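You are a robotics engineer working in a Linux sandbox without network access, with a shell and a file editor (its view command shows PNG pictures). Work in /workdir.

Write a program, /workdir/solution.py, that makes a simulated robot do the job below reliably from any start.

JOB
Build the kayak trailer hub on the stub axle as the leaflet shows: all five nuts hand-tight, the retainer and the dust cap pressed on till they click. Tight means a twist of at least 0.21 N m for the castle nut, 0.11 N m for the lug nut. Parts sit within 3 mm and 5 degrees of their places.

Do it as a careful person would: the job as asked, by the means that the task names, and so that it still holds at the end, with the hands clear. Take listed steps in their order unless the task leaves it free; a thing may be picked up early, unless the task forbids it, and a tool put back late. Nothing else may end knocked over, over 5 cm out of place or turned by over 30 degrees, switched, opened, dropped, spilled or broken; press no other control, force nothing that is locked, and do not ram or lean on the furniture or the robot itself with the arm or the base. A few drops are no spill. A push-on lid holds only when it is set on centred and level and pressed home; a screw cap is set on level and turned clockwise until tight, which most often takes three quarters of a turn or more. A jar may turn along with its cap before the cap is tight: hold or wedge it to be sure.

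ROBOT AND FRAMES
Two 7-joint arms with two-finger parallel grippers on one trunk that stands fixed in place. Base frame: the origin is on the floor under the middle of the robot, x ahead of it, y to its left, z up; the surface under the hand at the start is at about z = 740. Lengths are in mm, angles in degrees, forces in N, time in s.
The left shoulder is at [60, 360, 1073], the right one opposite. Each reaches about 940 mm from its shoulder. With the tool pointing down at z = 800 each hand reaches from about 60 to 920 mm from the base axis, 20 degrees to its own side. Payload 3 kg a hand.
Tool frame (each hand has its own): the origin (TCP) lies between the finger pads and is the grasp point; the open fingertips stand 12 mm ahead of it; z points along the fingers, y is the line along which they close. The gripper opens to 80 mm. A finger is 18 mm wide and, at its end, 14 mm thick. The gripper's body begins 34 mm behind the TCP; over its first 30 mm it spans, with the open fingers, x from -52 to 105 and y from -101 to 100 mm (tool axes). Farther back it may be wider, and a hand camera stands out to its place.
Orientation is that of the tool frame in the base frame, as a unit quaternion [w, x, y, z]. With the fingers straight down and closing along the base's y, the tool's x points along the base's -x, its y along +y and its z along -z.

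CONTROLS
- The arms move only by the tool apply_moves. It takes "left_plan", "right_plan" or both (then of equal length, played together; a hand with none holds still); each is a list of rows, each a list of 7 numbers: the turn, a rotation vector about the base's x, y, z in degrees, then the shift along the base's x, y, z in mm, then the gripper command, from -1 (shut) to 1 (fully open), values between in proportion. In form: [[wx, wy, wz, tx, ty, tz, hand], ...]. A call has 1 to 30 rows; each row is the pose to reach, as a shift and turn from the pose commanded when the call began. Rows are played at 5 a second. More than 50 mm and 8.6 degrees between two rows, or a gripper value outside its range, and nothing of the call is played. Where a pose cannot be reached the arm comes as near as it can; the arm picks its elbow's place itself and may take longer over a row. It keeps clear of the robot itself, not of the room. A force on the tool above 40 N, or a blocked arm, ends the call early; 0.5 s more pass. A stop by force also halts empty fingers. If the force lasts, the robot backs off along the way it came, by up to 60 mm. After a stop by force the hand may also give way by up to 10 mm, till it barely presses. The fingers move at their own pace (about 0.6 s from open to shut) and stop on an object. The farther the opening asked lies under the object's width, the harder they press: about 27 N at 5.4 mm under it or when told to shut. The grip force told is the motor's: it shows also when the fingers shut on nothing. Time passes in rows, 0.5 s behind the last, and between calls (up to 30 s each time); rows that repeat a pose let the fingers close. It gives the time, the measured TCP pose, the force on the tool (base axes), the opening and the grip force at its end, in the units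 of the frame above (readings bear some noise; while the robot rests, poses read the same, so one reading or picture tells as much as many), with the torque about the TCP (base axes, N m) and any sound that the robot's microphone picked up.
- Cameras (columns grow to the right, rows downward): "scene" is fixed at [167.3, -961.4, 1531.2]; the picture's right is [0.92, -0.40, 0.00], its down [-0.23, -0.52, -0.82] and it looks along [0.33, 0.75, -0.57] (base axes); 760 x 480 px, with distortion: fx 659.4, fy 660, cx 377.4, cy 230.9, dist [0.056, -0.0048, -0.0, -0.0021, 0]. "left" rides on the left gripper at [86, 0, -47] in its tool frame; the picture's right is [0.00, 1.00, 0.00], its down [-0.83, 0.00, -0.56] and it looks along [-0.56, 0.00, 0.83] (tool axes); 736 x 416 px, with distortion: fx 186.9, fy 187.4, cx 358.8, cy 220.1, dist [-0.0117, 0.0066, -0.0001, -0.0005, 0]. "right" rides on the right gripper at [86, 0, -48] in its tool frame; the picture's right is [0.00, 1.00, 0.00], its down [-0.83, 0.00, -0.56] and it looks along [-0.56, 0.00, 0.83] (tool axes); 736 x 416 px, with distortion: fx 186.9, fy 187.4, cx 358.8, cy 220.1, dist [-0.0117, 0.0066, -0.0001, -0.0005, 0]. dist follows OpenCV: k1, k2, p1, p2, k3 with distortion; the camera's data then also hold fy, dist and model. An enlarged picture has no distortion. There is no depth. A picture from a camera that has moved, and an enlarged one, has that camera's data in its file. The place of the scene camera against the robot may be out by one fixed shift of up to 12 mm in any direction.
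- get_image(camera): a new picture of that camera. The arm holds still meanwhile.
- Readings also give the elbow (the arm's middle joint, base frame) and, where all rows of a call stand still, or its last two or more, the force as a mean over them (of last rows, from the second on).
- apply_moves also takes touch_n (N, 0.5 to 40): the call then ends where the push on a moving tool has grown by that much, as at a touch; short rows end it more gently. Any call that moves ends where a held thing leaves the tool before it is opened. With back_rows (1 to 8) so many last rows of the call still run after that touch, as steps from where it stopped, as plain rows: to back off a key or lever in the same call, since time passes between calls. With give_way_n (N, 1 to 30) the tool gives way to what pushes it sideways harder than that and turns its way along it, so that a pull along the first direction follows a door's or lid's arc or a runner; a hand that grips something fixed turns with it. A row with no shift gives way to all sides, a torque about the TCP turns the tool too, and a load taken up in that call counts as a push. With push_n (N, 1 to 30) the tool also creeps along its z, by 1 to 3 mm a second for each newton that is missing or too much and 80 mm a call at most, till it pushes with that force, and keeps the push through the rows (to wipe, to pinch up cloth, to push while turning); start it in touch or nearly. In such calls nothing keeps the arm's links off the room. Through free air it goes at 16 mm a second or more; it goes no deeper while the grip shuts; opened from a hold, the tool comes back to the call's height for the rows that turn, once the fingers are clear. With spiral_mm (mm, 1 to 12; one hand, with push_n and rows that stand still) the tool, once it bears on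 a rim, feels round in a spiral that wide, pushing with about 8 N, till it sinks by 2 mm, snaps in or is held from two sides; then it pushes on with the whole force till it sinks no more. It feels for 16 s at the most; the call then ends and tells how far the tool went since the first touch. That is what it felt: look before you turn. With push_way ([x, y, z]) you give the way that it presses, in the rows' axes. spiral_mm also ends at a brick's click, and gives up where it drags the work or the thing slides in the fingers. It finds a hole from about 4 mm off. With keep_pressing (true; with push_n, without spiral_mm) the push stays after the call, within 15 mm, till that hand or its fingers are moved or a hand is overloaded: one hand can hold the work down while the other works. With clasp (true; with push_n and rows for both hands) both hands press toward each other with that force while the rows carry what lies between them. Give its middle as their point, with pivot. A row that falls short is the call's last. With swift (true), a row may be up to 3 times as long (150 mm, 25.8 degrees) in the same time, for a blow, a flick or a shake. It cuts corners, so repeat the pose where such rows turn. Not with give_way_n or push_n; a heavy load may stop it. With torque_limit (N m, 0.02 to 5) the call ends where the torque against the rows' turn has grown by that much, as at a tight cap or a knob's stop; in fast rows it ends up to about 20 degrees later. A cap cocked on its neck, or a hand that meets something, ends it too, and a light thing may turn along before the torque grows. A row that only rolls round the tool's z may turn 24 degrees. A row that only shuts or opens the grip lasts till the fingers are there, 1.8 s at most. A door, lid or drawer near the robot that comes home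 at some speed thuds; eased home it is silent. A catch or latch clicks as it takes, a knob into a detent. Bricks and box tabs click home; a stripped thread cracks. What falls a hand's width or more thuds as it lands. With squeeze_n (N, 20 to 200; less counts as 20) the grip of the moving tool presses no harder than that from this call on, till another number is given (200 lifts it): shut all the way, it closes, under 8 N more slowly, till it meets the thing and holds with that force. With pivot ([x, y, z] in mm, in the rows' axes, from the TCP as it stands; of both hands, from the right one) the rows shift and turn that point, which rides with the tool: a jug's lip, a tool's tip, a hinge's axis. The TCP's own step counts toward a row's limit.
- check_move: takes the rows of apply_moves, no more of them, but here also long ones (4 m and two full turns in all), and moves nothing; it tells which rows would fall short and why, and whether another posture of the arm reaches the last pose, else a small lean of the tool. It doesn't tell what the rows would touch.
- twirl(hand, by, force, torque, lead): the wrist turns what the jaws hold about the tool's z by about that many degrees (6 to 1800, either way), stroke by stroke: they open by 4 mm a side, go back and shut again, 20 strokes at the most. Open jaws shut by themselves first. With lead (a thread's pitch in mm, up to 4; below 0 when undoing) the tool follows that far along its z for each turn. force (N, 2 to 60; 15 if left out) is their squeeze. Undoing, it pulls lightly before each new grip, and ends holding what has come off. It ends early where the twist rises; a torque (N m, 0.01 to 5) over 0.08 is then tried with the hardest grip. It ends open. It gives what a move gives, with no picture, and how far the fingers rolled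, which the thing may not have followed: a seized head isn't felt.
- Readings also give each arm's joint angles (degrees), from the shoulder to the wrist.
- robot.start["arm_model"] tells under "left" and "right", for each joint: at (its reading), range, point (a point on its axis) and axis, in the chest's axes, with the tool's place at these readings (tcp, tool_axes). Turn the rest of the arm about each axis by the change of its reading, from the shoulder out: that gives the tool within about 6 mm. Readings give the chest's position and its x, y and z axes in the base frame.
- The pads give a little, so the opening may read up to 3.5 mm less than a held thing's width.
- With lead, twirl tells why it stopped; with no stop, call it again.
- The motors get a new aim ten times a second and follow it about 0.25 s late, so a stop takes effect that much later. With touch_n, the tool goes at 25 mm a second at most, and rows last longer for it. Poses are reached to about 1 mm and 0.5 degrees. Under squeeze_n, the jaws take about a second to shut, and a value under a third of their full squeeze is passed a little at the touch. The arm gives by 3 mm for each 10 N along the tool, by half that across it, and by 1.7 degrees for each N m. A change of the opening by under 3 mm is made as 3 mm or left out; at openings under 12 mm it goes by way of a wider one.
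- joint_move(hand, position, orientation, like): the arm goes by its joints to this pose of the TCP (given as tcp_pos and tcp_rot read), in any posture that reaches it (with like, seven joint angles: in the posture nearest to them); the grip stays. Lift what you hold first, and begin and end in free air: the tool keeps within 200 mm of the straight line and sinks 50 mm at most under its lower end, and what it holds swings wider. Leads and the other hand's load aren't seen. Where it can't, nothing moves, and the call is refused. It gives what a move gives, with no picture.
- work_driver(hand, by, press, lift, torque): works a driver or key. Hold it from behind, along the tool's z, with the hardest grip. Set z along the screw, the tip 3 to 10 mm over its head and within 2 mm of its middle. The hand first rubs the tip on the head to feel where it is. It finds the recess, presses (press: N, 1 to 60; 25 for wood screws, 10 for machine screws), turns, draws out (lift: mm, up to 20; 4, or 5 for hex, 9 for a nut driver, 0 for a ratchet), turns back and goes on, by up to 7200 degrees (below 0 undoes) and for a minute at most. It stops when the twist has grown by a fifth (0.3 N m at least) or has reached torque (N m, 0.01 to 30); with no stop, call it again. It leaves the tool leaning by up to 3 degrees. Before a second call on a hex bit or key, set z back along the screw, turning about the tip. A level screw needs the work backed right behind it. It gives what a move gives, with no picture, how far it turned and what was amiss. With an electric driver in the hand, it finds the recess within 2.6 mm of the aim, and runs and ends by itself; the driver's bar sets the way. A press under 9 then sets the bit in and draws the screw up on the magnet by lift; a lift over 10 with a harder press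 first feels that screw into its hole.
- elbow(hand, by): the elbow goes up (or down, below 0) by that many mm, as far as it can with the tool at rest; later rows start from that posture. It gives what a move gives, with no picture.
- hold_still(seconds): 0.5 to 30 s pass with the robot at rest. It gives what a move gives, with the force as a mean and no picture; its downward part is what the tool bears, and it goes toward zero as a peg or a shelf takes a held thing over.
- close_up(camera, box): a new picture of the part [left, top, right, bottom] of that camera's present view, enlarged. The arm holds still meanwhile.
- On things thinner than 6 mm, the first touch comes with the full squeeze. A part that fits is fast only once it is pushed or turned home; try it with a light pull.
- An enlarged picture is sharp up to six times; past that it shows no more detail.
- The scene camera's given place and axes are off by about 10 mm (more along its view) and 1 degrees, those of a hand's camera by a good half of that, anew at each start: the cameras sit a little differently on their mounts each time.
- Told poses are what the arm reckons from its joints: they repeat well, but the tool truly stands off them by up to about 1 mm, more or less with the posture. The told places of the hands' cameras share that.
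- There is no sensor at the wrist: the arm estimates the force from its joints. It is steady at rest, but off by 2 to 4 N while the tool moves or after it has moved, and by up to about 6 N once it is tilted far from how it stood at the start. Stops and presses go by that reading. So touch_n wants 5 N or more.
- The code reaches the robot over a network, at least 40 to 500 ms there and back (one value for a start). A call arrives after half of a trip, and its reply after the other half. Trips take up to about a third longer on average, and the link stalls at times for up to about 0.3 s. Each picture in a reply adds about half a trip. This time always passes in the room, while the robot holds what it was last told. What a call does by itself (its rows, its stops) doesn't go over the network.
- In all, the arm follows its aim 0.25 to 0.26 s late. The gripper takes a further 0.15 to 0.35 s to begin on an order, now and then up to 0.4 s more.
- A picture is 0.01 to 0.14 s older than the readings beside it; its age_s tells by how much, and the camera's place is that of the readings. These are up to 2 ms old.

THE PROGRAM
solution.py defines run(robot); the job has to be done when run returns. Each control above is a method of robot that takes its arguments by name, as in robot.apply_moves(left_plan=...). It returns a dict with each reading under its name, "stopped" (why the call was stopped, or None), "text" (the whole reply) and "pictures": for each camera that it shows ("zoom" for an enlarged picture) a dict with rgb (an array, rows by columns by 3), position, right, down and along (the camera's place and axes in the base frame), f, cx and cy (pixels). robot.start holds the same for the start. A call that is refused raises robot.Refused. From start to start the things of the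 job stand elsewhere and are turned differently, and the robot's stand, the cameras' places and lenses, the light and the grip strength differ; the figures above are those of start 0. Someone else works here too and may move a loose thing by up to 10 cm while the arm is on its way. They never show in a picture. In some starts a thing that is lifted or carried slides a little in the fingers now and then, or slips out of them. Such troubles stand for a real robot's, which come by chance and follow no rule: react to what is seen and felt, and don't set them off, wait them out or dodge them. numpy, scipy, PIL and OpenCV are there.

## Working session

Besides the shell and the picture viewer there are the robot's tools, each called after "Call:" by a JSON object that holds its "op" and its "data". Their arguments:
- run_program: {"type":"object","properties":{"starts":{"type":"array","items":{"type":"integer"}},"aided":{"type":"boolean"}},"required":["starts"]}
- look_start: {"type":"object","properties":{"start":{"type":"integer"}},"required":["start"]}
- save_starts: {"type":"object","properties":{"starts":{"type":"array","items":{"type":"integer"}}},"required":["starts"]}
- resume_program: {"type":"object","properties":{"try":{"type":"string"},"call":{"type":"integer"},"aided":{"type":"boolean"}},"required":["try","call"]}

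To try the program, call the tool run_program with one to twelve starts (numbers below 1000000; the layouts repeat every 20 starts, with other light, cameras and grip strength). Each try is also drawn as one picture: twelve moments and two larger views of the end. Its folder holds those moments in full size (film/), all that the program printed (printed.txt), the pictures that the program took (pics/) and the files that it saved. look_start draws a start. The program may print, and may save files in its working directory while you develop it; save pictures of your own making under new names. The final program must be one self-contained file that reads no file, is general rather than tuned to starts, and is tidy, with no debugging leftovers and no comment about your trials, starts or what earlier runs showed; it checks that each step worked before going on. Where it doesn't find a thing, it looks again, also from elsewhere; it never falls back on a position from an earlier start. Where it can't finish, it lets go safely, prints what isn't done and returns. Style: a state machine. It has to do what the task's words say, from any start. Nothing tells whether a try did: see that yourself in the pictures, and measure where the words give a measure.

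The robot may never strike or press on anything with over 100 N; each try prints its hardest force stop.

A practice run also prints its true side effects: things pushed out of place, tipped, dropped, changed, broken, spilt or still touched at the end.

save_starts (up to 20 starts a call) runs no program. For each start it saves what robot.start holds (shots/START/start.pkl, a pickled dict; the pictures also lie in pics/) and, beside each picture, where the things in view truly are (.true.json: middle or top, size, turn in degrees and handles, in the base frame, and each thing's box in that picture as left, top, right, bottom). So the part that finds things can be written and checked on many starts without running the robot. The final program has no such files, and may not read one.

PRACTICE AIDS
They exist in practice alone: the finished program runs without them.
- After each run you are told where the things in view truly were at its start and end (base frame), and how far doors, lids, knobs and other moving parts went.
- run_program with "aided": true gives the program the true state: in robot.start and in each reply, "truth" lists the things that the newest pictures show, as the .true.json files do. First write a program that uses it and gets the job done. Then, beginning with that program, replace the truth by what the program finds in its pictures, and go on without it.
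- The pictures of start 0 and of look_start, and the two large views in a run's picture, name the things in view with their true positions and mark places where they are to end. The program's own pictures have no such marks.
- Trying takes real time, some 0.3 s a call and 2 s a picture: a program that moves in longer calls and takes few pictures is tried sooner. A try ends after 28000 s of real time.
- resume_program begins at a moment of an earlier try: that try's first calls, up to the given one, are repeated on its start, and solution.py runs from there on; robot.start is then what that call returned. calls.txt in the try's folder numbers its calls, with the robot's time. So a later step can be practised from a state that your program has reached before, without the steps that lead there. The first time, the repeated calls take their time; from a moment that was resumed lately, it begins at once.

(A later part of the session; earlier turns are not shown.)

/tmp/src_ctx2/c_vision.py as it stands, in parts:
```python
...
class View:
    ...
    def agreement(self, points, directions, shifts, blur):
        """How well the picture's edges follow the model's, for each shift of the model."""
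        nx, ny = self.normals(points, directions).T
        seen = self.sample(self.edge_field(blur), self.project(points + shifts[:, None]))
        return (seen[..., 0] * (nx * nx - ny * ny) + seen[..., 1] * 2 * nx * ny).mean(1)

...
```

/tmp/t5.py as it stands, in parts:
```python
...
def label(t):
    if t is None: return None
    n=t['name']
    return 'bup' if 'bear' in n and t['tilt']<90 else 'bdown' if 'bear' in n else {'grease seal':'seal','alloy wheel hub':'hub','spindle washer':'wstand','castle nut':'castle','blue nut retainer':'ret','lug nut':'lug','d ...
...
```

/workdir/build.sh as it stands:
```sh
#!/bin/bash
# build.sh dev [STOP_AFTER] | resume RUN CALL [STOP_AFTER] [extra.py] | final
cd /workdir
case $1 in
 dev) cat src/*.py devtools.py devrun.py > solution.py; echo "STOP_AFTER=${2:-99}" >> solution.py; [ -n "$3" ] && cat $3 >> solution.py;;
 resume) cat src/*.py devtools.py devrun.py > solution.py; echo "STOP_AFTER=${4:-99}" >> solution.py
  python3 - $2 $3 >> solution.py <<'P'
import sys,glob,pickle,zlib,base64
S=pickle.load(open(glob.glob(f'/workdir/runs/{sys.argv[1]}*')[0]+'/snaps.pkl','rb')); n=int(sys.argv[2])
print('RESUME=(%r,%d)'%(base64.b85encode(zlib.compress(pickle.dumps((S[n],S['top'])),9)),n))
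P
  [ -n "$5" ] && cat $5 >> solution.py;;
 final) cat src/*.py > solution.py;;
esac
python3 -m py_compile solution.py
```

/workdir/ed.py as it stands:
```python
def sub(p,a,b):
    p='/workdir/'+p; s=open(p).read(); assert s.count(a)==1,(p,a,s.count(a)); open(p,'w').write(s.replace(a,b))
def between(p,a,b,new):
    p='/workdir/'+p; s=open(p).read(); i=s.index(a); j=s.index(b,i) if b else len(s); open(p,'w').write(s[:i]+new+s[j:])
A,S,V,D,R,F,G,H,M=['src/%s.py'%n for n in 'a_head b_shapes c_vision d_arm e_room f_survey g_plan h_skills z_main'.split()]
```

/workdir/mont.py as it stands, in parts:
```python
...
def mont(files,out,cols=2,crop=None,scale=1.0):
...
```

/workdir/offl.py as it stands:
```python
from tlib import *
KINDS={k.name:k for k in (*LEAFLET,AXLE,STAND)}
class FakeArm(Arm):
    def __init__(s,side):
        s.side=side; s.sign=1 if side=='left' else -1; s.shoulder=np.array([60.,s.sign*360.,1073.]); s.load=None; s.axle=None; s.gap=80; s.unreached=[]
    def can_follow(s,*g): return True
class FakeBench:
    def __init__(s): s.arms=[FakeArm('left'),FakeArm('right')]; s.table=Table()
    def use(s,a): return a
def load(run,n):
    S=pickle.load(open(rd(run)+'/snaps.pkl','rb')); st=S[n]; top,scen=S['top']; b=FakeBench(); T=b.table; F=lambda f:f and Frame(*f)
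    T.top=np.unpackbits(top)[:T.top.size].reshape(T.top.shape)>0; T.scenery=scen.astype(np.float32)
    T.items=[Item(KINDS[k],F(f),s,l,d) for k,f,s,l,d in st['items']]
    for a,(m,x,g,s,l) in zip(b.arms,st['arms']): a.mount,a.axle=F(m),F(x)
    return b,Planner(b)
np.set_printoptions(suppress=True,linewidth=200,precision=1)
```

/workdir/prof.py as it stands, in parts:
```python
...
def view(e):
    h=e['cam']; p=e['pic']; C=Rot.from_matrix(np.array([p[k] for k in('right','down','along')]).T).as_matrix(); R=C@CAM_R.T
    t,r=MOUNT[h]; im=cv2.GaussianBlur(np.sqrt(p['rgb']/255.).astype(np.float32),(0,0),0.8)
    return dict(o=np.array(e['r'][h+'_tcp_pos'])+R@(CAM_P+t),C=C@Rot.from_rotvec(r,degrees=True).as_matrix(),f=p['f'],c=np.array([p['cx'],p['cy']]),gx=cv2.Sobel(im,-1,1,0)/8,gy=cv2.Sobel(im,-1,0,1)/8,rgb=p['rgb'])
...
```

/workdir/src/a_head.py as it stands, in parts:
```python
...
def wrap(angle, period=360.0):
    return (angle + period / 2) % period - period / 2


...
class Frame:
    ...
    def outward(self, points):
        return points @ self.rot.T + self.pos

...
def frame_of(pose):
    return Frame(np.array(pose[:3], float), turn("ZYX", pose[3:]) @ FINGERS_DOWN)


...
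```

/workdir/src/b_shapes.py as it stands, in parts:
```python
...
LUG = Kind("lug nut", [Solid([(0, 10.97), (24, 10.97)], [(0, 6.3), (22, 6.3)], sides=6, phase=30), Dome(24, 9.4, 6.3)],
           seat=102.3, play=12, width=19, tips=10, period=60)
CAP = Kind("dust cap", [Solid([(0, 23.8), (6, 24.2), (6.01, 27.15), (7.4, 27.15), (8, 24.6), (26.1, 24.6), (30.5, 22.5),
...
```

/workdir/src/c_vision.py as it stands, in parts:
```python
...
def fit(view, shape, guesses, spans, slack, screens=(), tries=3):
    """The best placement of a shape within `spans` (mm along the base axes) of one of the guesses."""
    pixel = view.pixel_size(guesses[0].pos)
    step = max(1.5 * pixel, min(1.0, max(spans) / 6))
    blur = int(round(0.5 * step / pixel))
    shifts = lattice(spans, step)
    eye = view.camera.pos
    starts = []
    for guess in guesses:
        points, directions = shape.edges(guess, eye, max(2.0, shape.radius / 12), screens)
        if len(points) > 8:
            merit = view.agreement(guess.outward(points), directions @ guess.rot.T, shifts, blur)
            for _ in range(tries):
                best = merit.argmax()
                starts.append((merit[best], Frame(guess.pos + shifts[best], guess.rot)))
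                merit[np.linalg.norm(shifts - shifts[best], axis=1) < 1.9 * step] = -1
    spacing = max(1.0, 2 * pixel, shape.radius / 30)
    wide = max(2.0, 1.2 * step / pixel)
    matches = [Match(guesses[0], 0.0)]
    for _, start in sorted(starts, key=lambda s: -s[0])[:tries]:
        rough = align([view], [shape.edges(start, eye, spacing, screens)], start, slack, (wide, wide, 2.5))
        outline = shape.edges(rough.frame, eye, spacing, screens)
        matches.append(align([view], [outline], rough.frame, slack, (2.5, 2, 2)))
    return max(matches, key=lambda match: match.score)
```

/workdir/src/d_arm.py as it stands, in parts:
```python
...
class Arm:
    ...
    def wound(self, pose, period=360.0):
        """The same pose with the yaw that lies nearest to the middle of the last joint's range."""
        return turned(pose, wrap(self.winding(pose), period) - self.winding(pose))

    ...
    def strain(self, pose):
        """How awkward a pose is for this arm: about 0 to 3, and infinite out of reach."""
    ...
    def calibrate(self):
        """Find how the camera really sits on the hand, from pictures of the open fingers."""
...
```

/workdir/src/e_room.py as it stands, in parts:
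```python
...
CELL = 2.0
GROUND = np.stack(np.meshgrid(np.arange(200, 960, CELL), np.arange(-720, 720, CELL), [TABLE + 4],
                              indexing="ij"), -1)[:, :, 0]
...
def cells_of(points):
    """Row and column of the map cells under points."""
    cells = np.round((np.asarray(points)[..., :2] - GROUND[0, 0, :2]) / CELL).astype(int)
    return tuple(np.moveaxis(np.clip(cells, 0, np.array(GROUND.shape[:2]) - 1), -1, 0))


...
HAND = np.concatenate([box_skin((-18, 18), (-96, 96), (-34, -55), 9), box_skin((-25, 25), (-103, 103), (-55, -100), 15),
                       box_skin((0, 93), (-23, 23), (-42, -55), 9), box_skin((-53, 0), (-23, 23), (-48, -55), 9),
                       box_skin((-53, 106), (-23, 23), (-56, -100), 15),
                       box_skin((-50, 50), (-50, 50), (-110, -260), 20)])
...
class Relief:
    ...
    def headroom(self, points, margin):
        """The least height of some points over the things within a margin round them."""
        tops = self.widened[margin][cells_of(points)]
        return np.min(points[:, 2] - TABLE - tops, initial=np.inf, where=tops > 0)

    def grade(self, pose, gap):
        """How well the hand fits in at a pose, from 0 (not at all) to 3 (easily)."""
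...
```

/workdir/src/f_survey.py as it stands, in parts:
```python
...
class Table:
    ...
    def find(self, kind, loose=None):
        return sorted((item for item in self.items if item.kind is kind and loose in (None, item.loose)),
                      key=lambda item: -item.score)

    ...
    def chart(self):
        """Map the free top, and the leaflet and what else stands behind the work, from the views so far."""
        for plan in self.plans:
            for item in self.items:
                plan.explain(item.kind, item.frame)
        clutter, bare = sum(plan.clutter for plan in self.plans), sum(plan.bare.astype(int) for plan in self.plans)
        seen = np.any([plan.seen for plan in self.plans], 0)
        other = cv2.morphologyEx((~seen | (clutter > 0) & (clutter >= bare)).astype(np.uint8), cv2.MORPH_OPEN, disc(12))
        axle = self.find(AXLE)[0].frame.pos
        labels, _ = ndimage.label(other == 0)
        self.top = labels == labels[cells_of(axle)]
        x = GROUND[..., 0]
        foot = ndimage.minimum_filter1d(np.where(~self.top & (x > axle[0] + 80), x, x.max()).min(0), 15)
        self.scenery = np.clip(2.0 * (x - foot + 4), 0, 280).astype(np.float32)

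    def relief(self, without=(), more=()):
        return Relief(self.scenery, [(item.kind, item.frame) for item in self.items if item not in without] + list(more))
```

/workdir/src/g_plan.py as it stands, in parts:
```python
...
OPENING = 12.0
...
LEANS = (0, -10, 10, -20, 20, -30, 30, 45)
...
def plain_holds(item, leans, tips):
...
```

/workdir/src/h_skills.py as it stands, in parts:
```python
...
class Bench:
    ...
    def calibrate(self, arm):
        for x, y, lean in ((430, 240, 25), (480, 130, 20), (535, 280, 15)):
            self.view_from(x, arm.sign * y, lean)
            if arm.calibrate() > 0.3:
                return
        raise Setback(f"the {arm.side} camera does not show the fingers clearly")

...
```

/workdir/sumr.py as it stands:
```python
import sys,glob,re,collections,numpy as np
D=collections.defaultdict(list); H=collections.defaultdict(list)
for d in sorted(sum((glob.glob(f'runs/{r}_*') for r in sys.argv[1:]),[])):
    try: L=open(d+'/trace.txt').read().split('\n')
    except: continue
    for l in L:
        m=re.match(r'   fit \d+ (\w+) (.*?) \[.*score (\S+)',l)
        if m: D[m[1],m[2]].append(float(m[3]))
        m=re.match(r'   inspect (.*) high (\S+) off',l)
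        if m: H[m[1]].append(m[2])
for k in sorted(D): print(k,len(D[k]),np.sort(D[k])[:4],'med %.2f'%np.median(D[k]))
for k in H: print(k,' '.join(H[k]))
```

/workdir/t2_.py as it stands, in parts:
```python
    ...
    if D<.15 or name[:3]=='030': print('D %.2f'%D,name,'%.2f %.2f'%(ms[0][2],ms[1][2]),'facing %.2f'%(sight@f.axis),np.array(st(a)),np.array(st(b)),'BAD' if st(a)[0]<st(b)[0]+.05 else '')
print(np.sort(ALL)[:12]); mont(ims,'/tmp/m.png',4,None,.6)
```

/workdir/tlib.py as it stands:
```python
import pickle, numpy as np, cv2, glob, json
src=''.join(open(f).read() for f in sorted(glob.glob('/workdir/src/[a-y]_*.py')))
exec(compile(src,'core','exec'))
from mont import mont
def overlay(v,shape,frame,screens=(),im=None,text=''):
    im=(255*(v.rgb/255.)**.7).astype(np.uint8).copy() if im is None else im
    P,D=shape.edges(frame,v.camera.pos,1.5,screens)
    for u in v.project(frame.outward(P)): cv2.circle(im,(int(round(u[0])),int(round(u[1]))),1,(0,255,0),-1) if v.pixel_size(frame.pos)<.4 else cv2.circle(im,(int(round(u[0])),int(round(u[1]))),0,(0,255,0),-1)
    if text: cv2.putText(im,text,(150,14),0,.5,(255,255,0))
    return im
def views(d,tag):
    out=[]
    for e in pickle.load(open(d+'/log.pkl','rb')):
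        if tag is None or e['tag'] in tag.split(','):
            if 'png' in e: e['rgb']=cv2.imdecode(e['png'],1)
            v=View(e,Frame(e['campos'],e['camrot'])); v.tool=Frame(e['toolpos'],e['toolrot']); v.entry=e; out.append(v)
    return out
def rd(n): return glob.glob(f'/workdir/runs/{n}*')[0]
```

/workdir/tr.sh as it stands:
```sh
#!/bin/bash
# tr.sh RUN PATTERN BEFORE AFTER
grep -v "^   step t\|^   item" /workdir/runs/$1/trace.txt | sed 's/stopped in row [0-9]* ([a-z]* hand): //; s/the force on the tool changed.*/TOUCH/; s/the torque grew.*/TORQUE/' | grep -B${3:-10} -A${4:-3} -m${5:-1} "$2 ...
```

View /workdir/runs/038_start14/film.png

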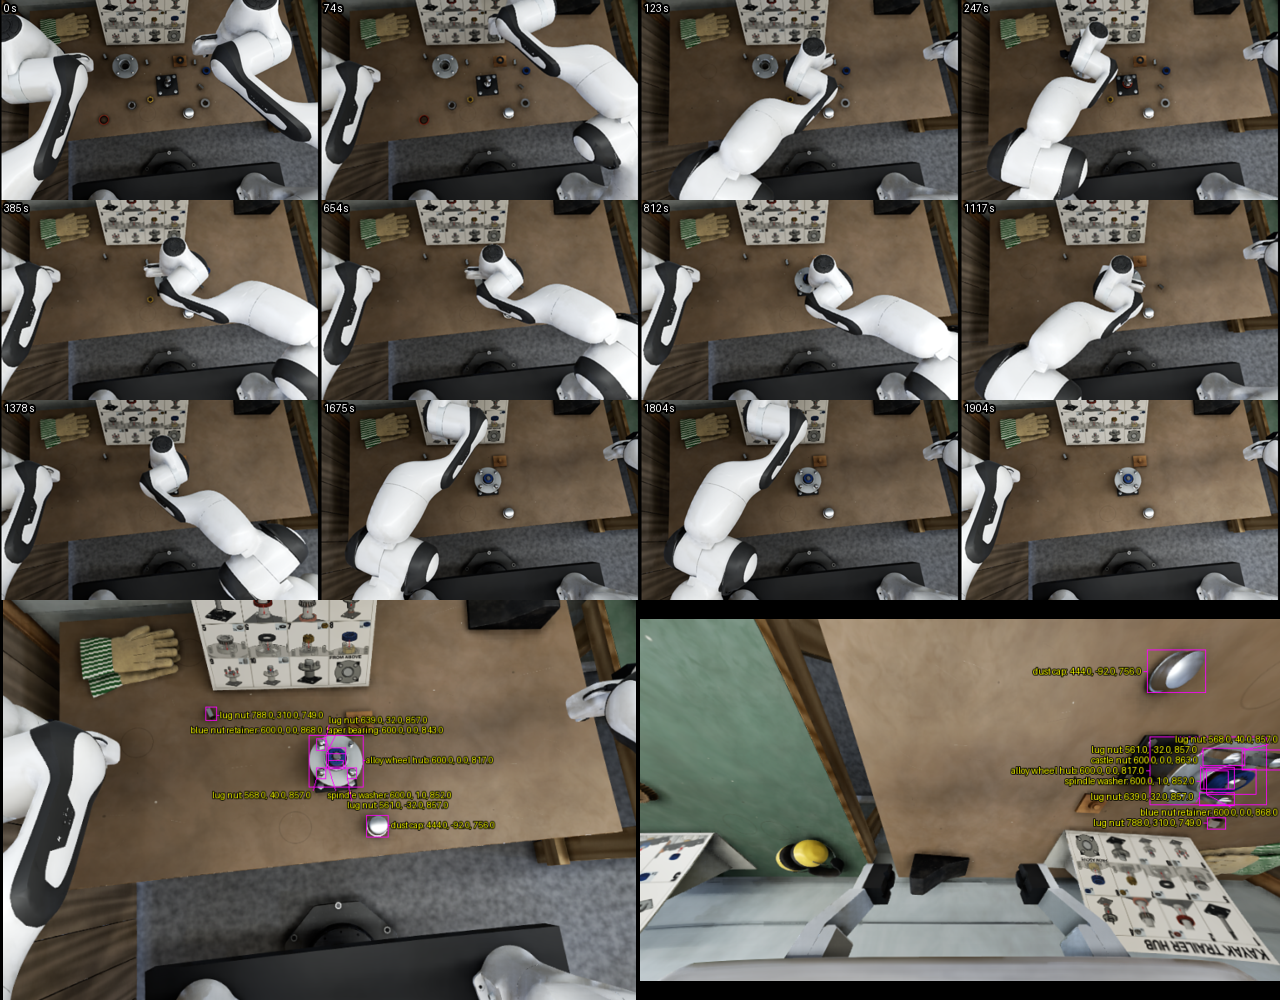

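```bash
cd /workdir; cat > t_.py <<'E'
from offl import *
S=pickle.load(open(rd('038_start14')+'/snaps.pkl','rb')); n=max(k for k in S if k!='top' and S[k]['state']=='choose')
b,p=load('038_start14',n); T=b.table
item=T.find(LUG,loose=True)[0]; print(item.middle)
for y in range(230,420,20): 
    c=cells_of(np.array([600,y,0]))[1]; print(y, GROUND[np.argmax(T.scenery[:,c]>0),c,0],end=' | ')
print()
rel=p.relief([item])
for pose,w in plain_holds(item,LEANS,2.0):
    g=rel.grade(pose,w+OPENING); a=b.arms[0]; s=a.strain(a.wound(pose))
    if g or (np.isfinite(s) and abs(wrap(pose[3]))<50): 
        t=frame_of(pose); print(pose.round(),round(w),g,round(s,1),round(rel.headroom(t.outward(HAND),6)),end=' ;; ')
im=np.dstack([T.top*120,np.clip(T.scenery,0,255),np.clip(rel.heights*3,0,255)]).astype(np.uint8)[::-1,::-1]
cv2.imwrite('/tmp/m.png',im)
E
python3 t_.py; sed -n 39,56p runs/038_start14/trace.txt | cut -c1-200
```

```text
[789.2 309.7 749.5]
230 680.0 | 250 680.0 | 270 680.0 | 290 848.0 | 310 852.0 | 330 888.0 | 350 932.0 | 370 956.0 | 390 956.0 | 410 956.0 | 
[789. 310. 754.  20.   0.   0.] 22 0 0.3 -232 ;; [788. 309. 754.  20. -10.   0.] 22 0 0.2 -232 ;; [790. 310. 754.  20.  10.   0.] 22 0 1.2 -235 ;; [787. 309. 755.  20. -20.   0.] 22 0 0.4 -230 ;; [786. 309. 756.  20. -30.   0.] 22 0 0.5 -226 ;; [789. 310. 754. 320.   0.   0.] 33 0 0.4 -218 ;; [788. 310. 754. 320. -10.   0.] 33 0 0.4 -209 ;; [790. 309. 754. 320.  10.   0.] 33 0 1.2 -228 ;; [788. 311. 755. 320. -20.   0.] 33 0 0.5 -182 ;; [787. 312. 756. 320. -30.   0.] 33 0 0.7 -148 ;; [789. 310. 754. 335.   0.   0.] 33 0 0.3 -218 ;; [788. 310. 754. 335. -10.   0.] 33 0 0.2 -209 ;; [790. 309. 754. 335.  10.   0.] 33 0 1.1 -228 ;; [787. 311. 755. 335. -20.   0.] 33 0 0.3 -194 ;; [786. 311. 756. 335. -30.   0.] 33 0 0.4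 -160 ;; CHOOSE inner bearing left [513. 189. 753. -15.   0.   0.] cost 0.0 put None cpu 0.0 [ 36.  26.  -3. 104.   2.  50.  32.]
FETCH call 157 t 190.3 inner bearing
   fit 45 pick inner bearing [512.24 189.94 740.16] tilt 0.0 yaw 0.0 score 0.80
   fit 46 in_hand inner bearing [512.61 190.8  761.69] tilt 0.1 yaw 0.1 score 0.73
   held [ 0.6   0.19 13.01] [-0.2 -0.2] gap 45.1
MOUNT call 169 t 205.0 inner bearing
   fit 47 in_hand inner bearing [600.33   0.19 913.74] tilt 0.1 yaw 14.9 score 0.69
   held [ 0.5   0.15 13.06] [-0.2 -0.1] gap 45.1
   trim [ 0.51 -0.04 -0.4  -0.24 -0.12 -0.23] [ 41.  30.  -9. 104.   6.  46.  30.]
   play t 222.5 p [601.1, -0.6, 854.9] yaw -0.3 F [2.1, -1.4, -4.2] T [-0.17, -0.18, -0.12] gap 45.1  stopped in row 11 (left hand): the force on the tool changed by as much as was asked; the commande
   trim [0.11 0.36 0.   0.33 0.23 0.23] [ 42.  34.  -9. 104.   8.  42.  29.]
   let go t 234.3 p [600.8, 0.1, 852.1] yaw 0.2 F [1.1, 0.1, -0.5] T [0.0, -0.03, -0.03] gap 56.2  
SECURE call 193 t 237.1 inner bearing
   fit 48 inspect inner bearing [600.2    0.09 839.44] tilt 1.0 yaw 0.3 score 0.80
   inspect inner bearing high 58.9 off [0.01 0.2 ]
      TRUE grease seal [600.0, 0.0, 781.0] yaw -124.0 tilt 3 [775.0, 787.0]
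      TRUE taper bearing [600.0, 0.0, 846.0] yaw -109.0 tilt 1 [838.0, 854.0]
CHOOSE hub left [703. 199. 827. -90.  20.   0.] cost 3.9 put [562. 300. 828.  -7.  20.   0.] cpu 0.7 [ 43.  27. -10. 103.   6.  50.  30.]
```

```bash
cd /workdir; cat > t_.py <<'E'
from offl import *
import sys
ims=[]
for run in sys.argv[1:]:
    S=pickle.load(open(rd(run)+'/snaps.pkl','rb')); n=min(k for k in S if k!='top')
    b,p=load(run,n); T=b.table; rel=T.relief()
    things=np.where(T.scenery>0,0,rel.heights)
    im=np.dstack([T.top*140,np.clip(T.scenery*2+40*(T.scenery>0),0,160),np.clip(things*3+100*(things>0),0,255)]).astype(np.uint8)[::-1,::-1].copy()
    cv2.putText(im,run,(5,370),0,.7,(255,255,255)); ims.append(im)
mont(ims,'/tmp/m.png',3,None,0.65)
E
python3 t_.py 038_start14 038_start4 038_start7 038_start8 038_start11 038_start13 038_start16 038_start19 036_start3 036_start6 036_start10 036_start12
```

```text
(no output)
```

View /tmp/m.png

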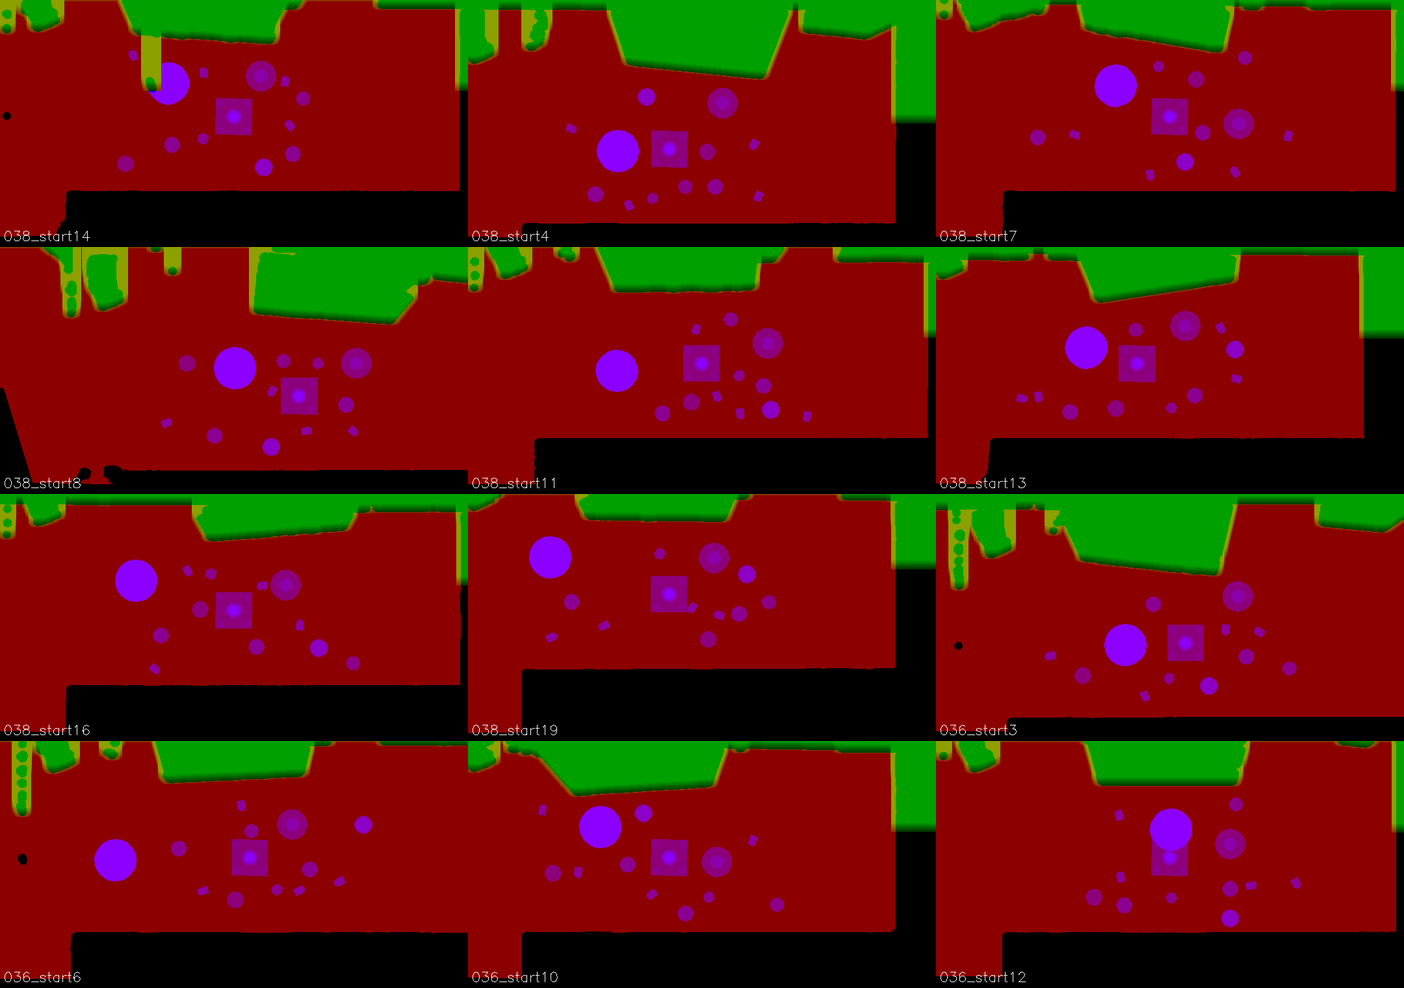

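```bash
cd /workdir; python3 - <<'E'
from ed import *
sub(F,"""        x = GROUND[..., 0]
        foot = ndimage.minimum_filter1d(np.where(~self.top & (x > axle[0] + 80), x, x.max()).min(0), 15)
""","""        labels, _ = ndimage.label(~self.top)
        large = ~self.top & (np.bincount(labels.ravel())[labels] * CELL ** 2 > 6000)
        x = GROUND[..., 0]
        foot = ndimage.minimum_filter1d(np.where(large & (x > axle[0] + 80), x, x.max()).min(0), 15)
""")
sub(V,"""            merit = view.agreement(guess.outward(points), directions @ guess.rot.T, shifts, blur)
""","""            merit = np.concatenate([view.agreement(guess.outward(points), directions @ guess.rot.T, some, blur)
                                    for some in np.array_split(shifts, 1 + len(shifts) // 500)])
""")
sub(H,"if arm.calibrate() > 0.3:","if arm.calibrate() > 0.22:")
E
./tr.sh 038_start8 "does not go onto" 32 14 | cut -c1-190; python3 sumr.py 038
```

```text
CHOOSE lug nut left [478.  54. 757. -36.  50.   0.] cost 0.8 put [495.   4. 768. -39. -33.   0.] cpu 0.3 [ 47.  23.  -8. 141.  20.   6. -15.]
FETCH call 1214 t 1970.9 lug nut
   fit 214 pick lug nut [477.29  54.73 750.04] tilt 90.0 yaw -143.8 score 0.71
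   fit 215 in_hand lug nut [458.24  69.26 771.45] tilt 90.3 yaw -175.0 score 0.62
   held [11.03  0.19 23.71] [-37.   -0.2] gap 21.2
SET_DOWN call 1226 t 1989.1 lug nut
   fit 216 in_hand lug nut [498.17   1.92 766.21] tilt 7.3 yaw -39.5 score 0.74
   held [10.95  0.19 23.75] [-36.9  -0.3] gap 21.2
   let go t 2000.5 p [495.5, 3.7, 768.0] yaw -39.5 F [0.5, 0.8, 3.1] T [0.05, 0.47, 0.2] gap 32.2  
CHOOSE lug nut right [500.   1. 762.  50.   0.   0.] cost 0.0 put None cpu 0.1 [ -7.  -2. -10. 120.  -0.  62. -17.]
FETCH call 1240 t 2010.5 lug nut
   fit 217 pick lug nut [499.25   2.42 740.69] tilt 0.0 yaw -34.5 score 0.59
   fit 218 in_hand lug nut [498.75   1.42 762.83] tilt 0.3 yaw -34.3 score 0.52
   held [ 1.62  0.14 20.97] [ 0.4 -0. ] gap 18.6
MOUNT call 1252 t 2029.1 lug nut
   fit 219 sight_hub Shape [ 499.94 -199.27  770.54] tilt 0.0 yaw 0.6 score 0.82
   fit 220 in_hand lug nut [ 463.76 -235.85  898.61] tilt 1.2 yaw -45.9 score 0.86
   held [ 1.68  0.07 20.79] [1.2 0.2] gap 18.6
   trim [ 0.05 -0.26 -0.64 -0.11  0.06  0.15] [  6.  -1.  11. 152.   0.  29. -28.]
   play t 2041.8 p [466.2, -233.9, 885.9] yaw 44.4 F [-0.9, 0.4, 0.1] T [-0.08, 0.32, -0.06] gap 18.8  TOUCH
   play t 2045.5 p [466.1, -233.9, 885.8] yaw 44.4 F [-1.3, 0.1, 0.3] T [-0.06, 0.33, -0.2] gap 18.8  TOUCH
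   play t 2049.4 p [465.5, -234.5, 884.8] yaw 44.5 F [-0.5, -0.6, -1.3] T [0.1, 0.23, -0.03] gap 18.8  TOUCH
   play t 2053.2 p [465.8, -234.4, 885.2] yaw 44.5 F [-0.5, -0.9, -0.1] T [0.05, 0.27, -0.22] gap 18.8  TOUCH
   play t 2057.4 p [465.0, -235.1, 875.7] yaw 44.4 F [-2.0, -4.0, 0.8] T [-0.03, 0.39, -0.06] gap 18.6  TOUCH
   play t 2061.2 p [465.2, -234.9, 875.7] yaw 44.4 F [-1.3, -1.2, -0.7] T [0.04, 0.21, -0.02] gap 18.6  TOUCH
   play t 2065.0 p [465.5, -234.6, 875.3] yaw 44.4 F [-1.4, -1.0, -0.2] T [-0.05, 0.25, 0.02] gap 18.6  TOUCH
   play t 2068.9 p [465.9, -234.0, 875.3] yaw 44.4 F [0.4, -1.0, -0.4] T [0.08, 0.31, -0.11] gap 18.6  TOUCH
   play t 2072.7 p [465.7, -234.0, 875.4] yaw 44.7 F [-0.2, -1.2, -0.7] T [0.22, 0.21, -0.07] gap 18.6  TOUCH
   play t 2076.5 p [465.8, -233.9, 875.4] yaw 44.7 F [0.2, 0.0, -0.9] T [0.11, 0.12, -0.04] gap 18.6  TOUCH
   play t 2080.3 p [465.4, -233.8, 875.7] yaw 44.7 F [1.5, 0.4, -0.8] T [0.12, 0.39, -0.1] gap 18.6  TOUCH
   play t 2084.2 p [465.3, -234.0, 875.8] yaw 44.7 F [0.2, 0.5, -1.3] T [-0.16, 0.28, 0.0] gap 18.6  TOUCH
   play t 2087.9 p [465.4, -234.3, 875.4] yaw 44.6 F [0.8, 1.0, 0.1] T [-0.23, 0.56, 0.21] gap 18.6  TOUCH
   SETBACK the lug nut does not go onto its seat
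      TRUE [([500.0, -200.0, 863.0], 0), ([500.0, -200.0, 868.0], 0), ([465.0, -164.0, 857.0], 0), ([464.0, -236.0, 872.0], 0), ([537.0, -165.0, 857.0], 0), ([536.0, -237.0, 8
RECOVER call 1300 t 2090.2 lug nut
   fit 221 in_hand lug nut [499.74  -0.45 762.86] tilt 0.3 yaw -50.7 score 0.56
   held [ 2.87  0.07 23.64] [0.2 0.2] gap 18.6
   let go t 2103.0 p [502.3, 1.7, 765.0] yaw 39.2 F [-0.6, -0.5, -1.7] T [0.17, 0.41, -0.13] gap 28.8  
CHOOSE lug nut right [500.  -0. 762.  40.   0.   0.] cost 0.0 put None cpu 0.0 [ 25.  30.  14. 122. -14.  30.  10.]
FETCH call 1311 t 2105.8 lug nut
   fit 222 pick lug nut [500.3    0.2  740.85] tilt 0.0 yaw -50.7 score 0.58
   fit 223 in_hand lug nut [500.21   0.22 762.81] tilt 0.2 yaw -50.8 score 0.62
   held [ 1.15  0.18 20.99] [ 0.2 -0. ] gap 18.8
MOUNT call 1323 t 2122.3 lug nut
   fit 224 sight_hub Shape [ 500.01 -199.2   770.63] tilt 0.0 yaw 0.2 score 0.78
   fit 225 in_hand lug nut [ 464.77 -236.46  898.82] tilt 1.2 yaw -44.5 score 0.83
   held [ 1.16  0.16 20.88] [0.9 0. ] gap 18.8
('gauge', 'Shape') 32 [0.48 0.5  0.51 0.54] med 0.69
('in_hand', 'castle nut') 26 [0.57 0.58 0.63 0.63] med 0.67
('in_hand', 'dust cap') 14 [0.75 0.79 0.79 0.8 ] med 0.83
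('in_hand', 'grease seal') 16 [0.9  0.91 0.94 0.94] med 0.95
('in_hand', 'hub') 20 [0.62 0.63 0.64 0.65] med 0.69
('in_hand', 'inner bearing') 16 [0.69 0.69 0.69 0.7 ] med 0.72
('in_hand', 'lug nut') 187 [0.42 0.48 0.49 0.52] med 0.72
('in_hand', 'outer bearing') 18 [0.67 0.68 0.68 0.69] med 0.73
('in_hand', 'retainer') 21 [0.75 0.78 0.84 0.84] med 0.89
('in_hand', 'washer') 16 [0.79 0.79 0.89 0.9 ] med 0.94
('inspect', 'castle nut') 16 [0.63 0.67 0.68 0.68] med 0.72
('inspect', 'dust cap') 14 [0.82 0.84 0.84 0.84] med 0.86
('inspect', 'grease seal') 8 [0.75 0.81 0.82 0.92] med 0.92
('inspect', 'hub') 8 [0.66 0.73 0.73 0.74] med 0.74
('inspect', 'inner bearing') 9 [0.72 0.78 0.79 0.8 ] med 0.80
('inspect', 'lug nut') 62 [0.57 0.6  0.61 0.62] med 0.70
('inspect', 'outer bearing') 8 [0.55 0.6  0.62 0.67] med 0.69
('inspect', 'retainer') 16 [0.82 0.83 0.84 0.85] med 0.87
('inspect', 'washer') 8 [0.53 0.73 0.77 0.78] med 0.79
('pick', 'castle nut') 13 [0.55 0.63 0.63 0.63] med 0.72
('pick', 'dust cap') 7 [0.88 0.92 0.92 0.94] med 0.94
('pick', 'grease seal') 9 [0.03 0.82 0.86 0.92] med 0.93
('pick', 'hub') 10 [0.66 0.67 0.68 0.69] med 0.71
('pick', 'inner bearing') 8 [0.66 0.68 0.75 0.78] med 0.79
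('pick', 'lug nut') 98 [0.48 0.48 0.5  0.5 ] med 0.67
('pick', 'outer bearing') 9 [0.66 0.73 0.77 0.78] med 0.78
('pick', 'retainer') 11 [0.8  0.82 0.85 0.85] med 0.85
('pick', 'washer') 8 [0.85 0.85 0.88 0.89] med 0.89
('sight_hub', 'Shape') 80 [0.45 0.49 0.53 0.55] med 0.80
grease seal 3.27 2.53 4.51 2.25 6.12 5.84 2.17 4.43
inner bearing 59.32 19.88 19.71 58.9 2.84 4.45 59.76 60.5 6.95
hub 4.2 3.51 3.97 1.09 0.32 -0.42 4.8 1.79
outer bearing -3.12 4.11 0.83 2.5 9.06 10.7 9.36 2.59
washer -0.16 3.07 -0.28 1.26 7.12 7.42 0.73 1.29
castle nut 6.27 0.31 6.12 0.49 5.81 -0.27 6.15 0.19 6.46 0.48 6.33 0.26 5.82 -0.4 6.34 0.29
retainer 1.16 -0.03 1.37 0.13 1.16 -0.4 1.35 0.18 1.14 -0.18 1.09 -0.21 1.16 -0.46 1.21 0.05
lug nut 8.39 -1.8 9.56 0.39 9.1 0.68 8.83 0.02 9.21 0.41 9.19 0.53 9.04 0.53 9.47 0.45 9.19 -2.14 8.63 0.5 9.13 0.06 8.57 0.79 9.31 0.71 9.31 0.18 9.29 0.58 9.84 0.58 9.04 0.12 9.24 0.51 9.58 0.56 9.26 -0.04 8.96 0.53 9.28 0.88 9.72 0.38 8.75 -0.17 8.83 0.27 8.83 -0.02 9.07 0.17 8.65 0.07 9.4 0.81 9.49 0.69 9.32 0.64
dust cap 0.62 -0.81 0.61 -0.64 0.39 -0.7 0.41 -0.65 0.5 -0.53 0.58 -0.99 0.36 -0.61
```

```bash
cd /workdir; python3 - <<'E'
from ed import *
sub(S,"seat=102.3, play=12,","seat=102.3, play=14,")
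E
./build.sh dev; du -sh runs; df -h /workdir | tail -1
```

```text
4.9G	runs
/dev/vda        252G  6.5G   75G   8% /
```

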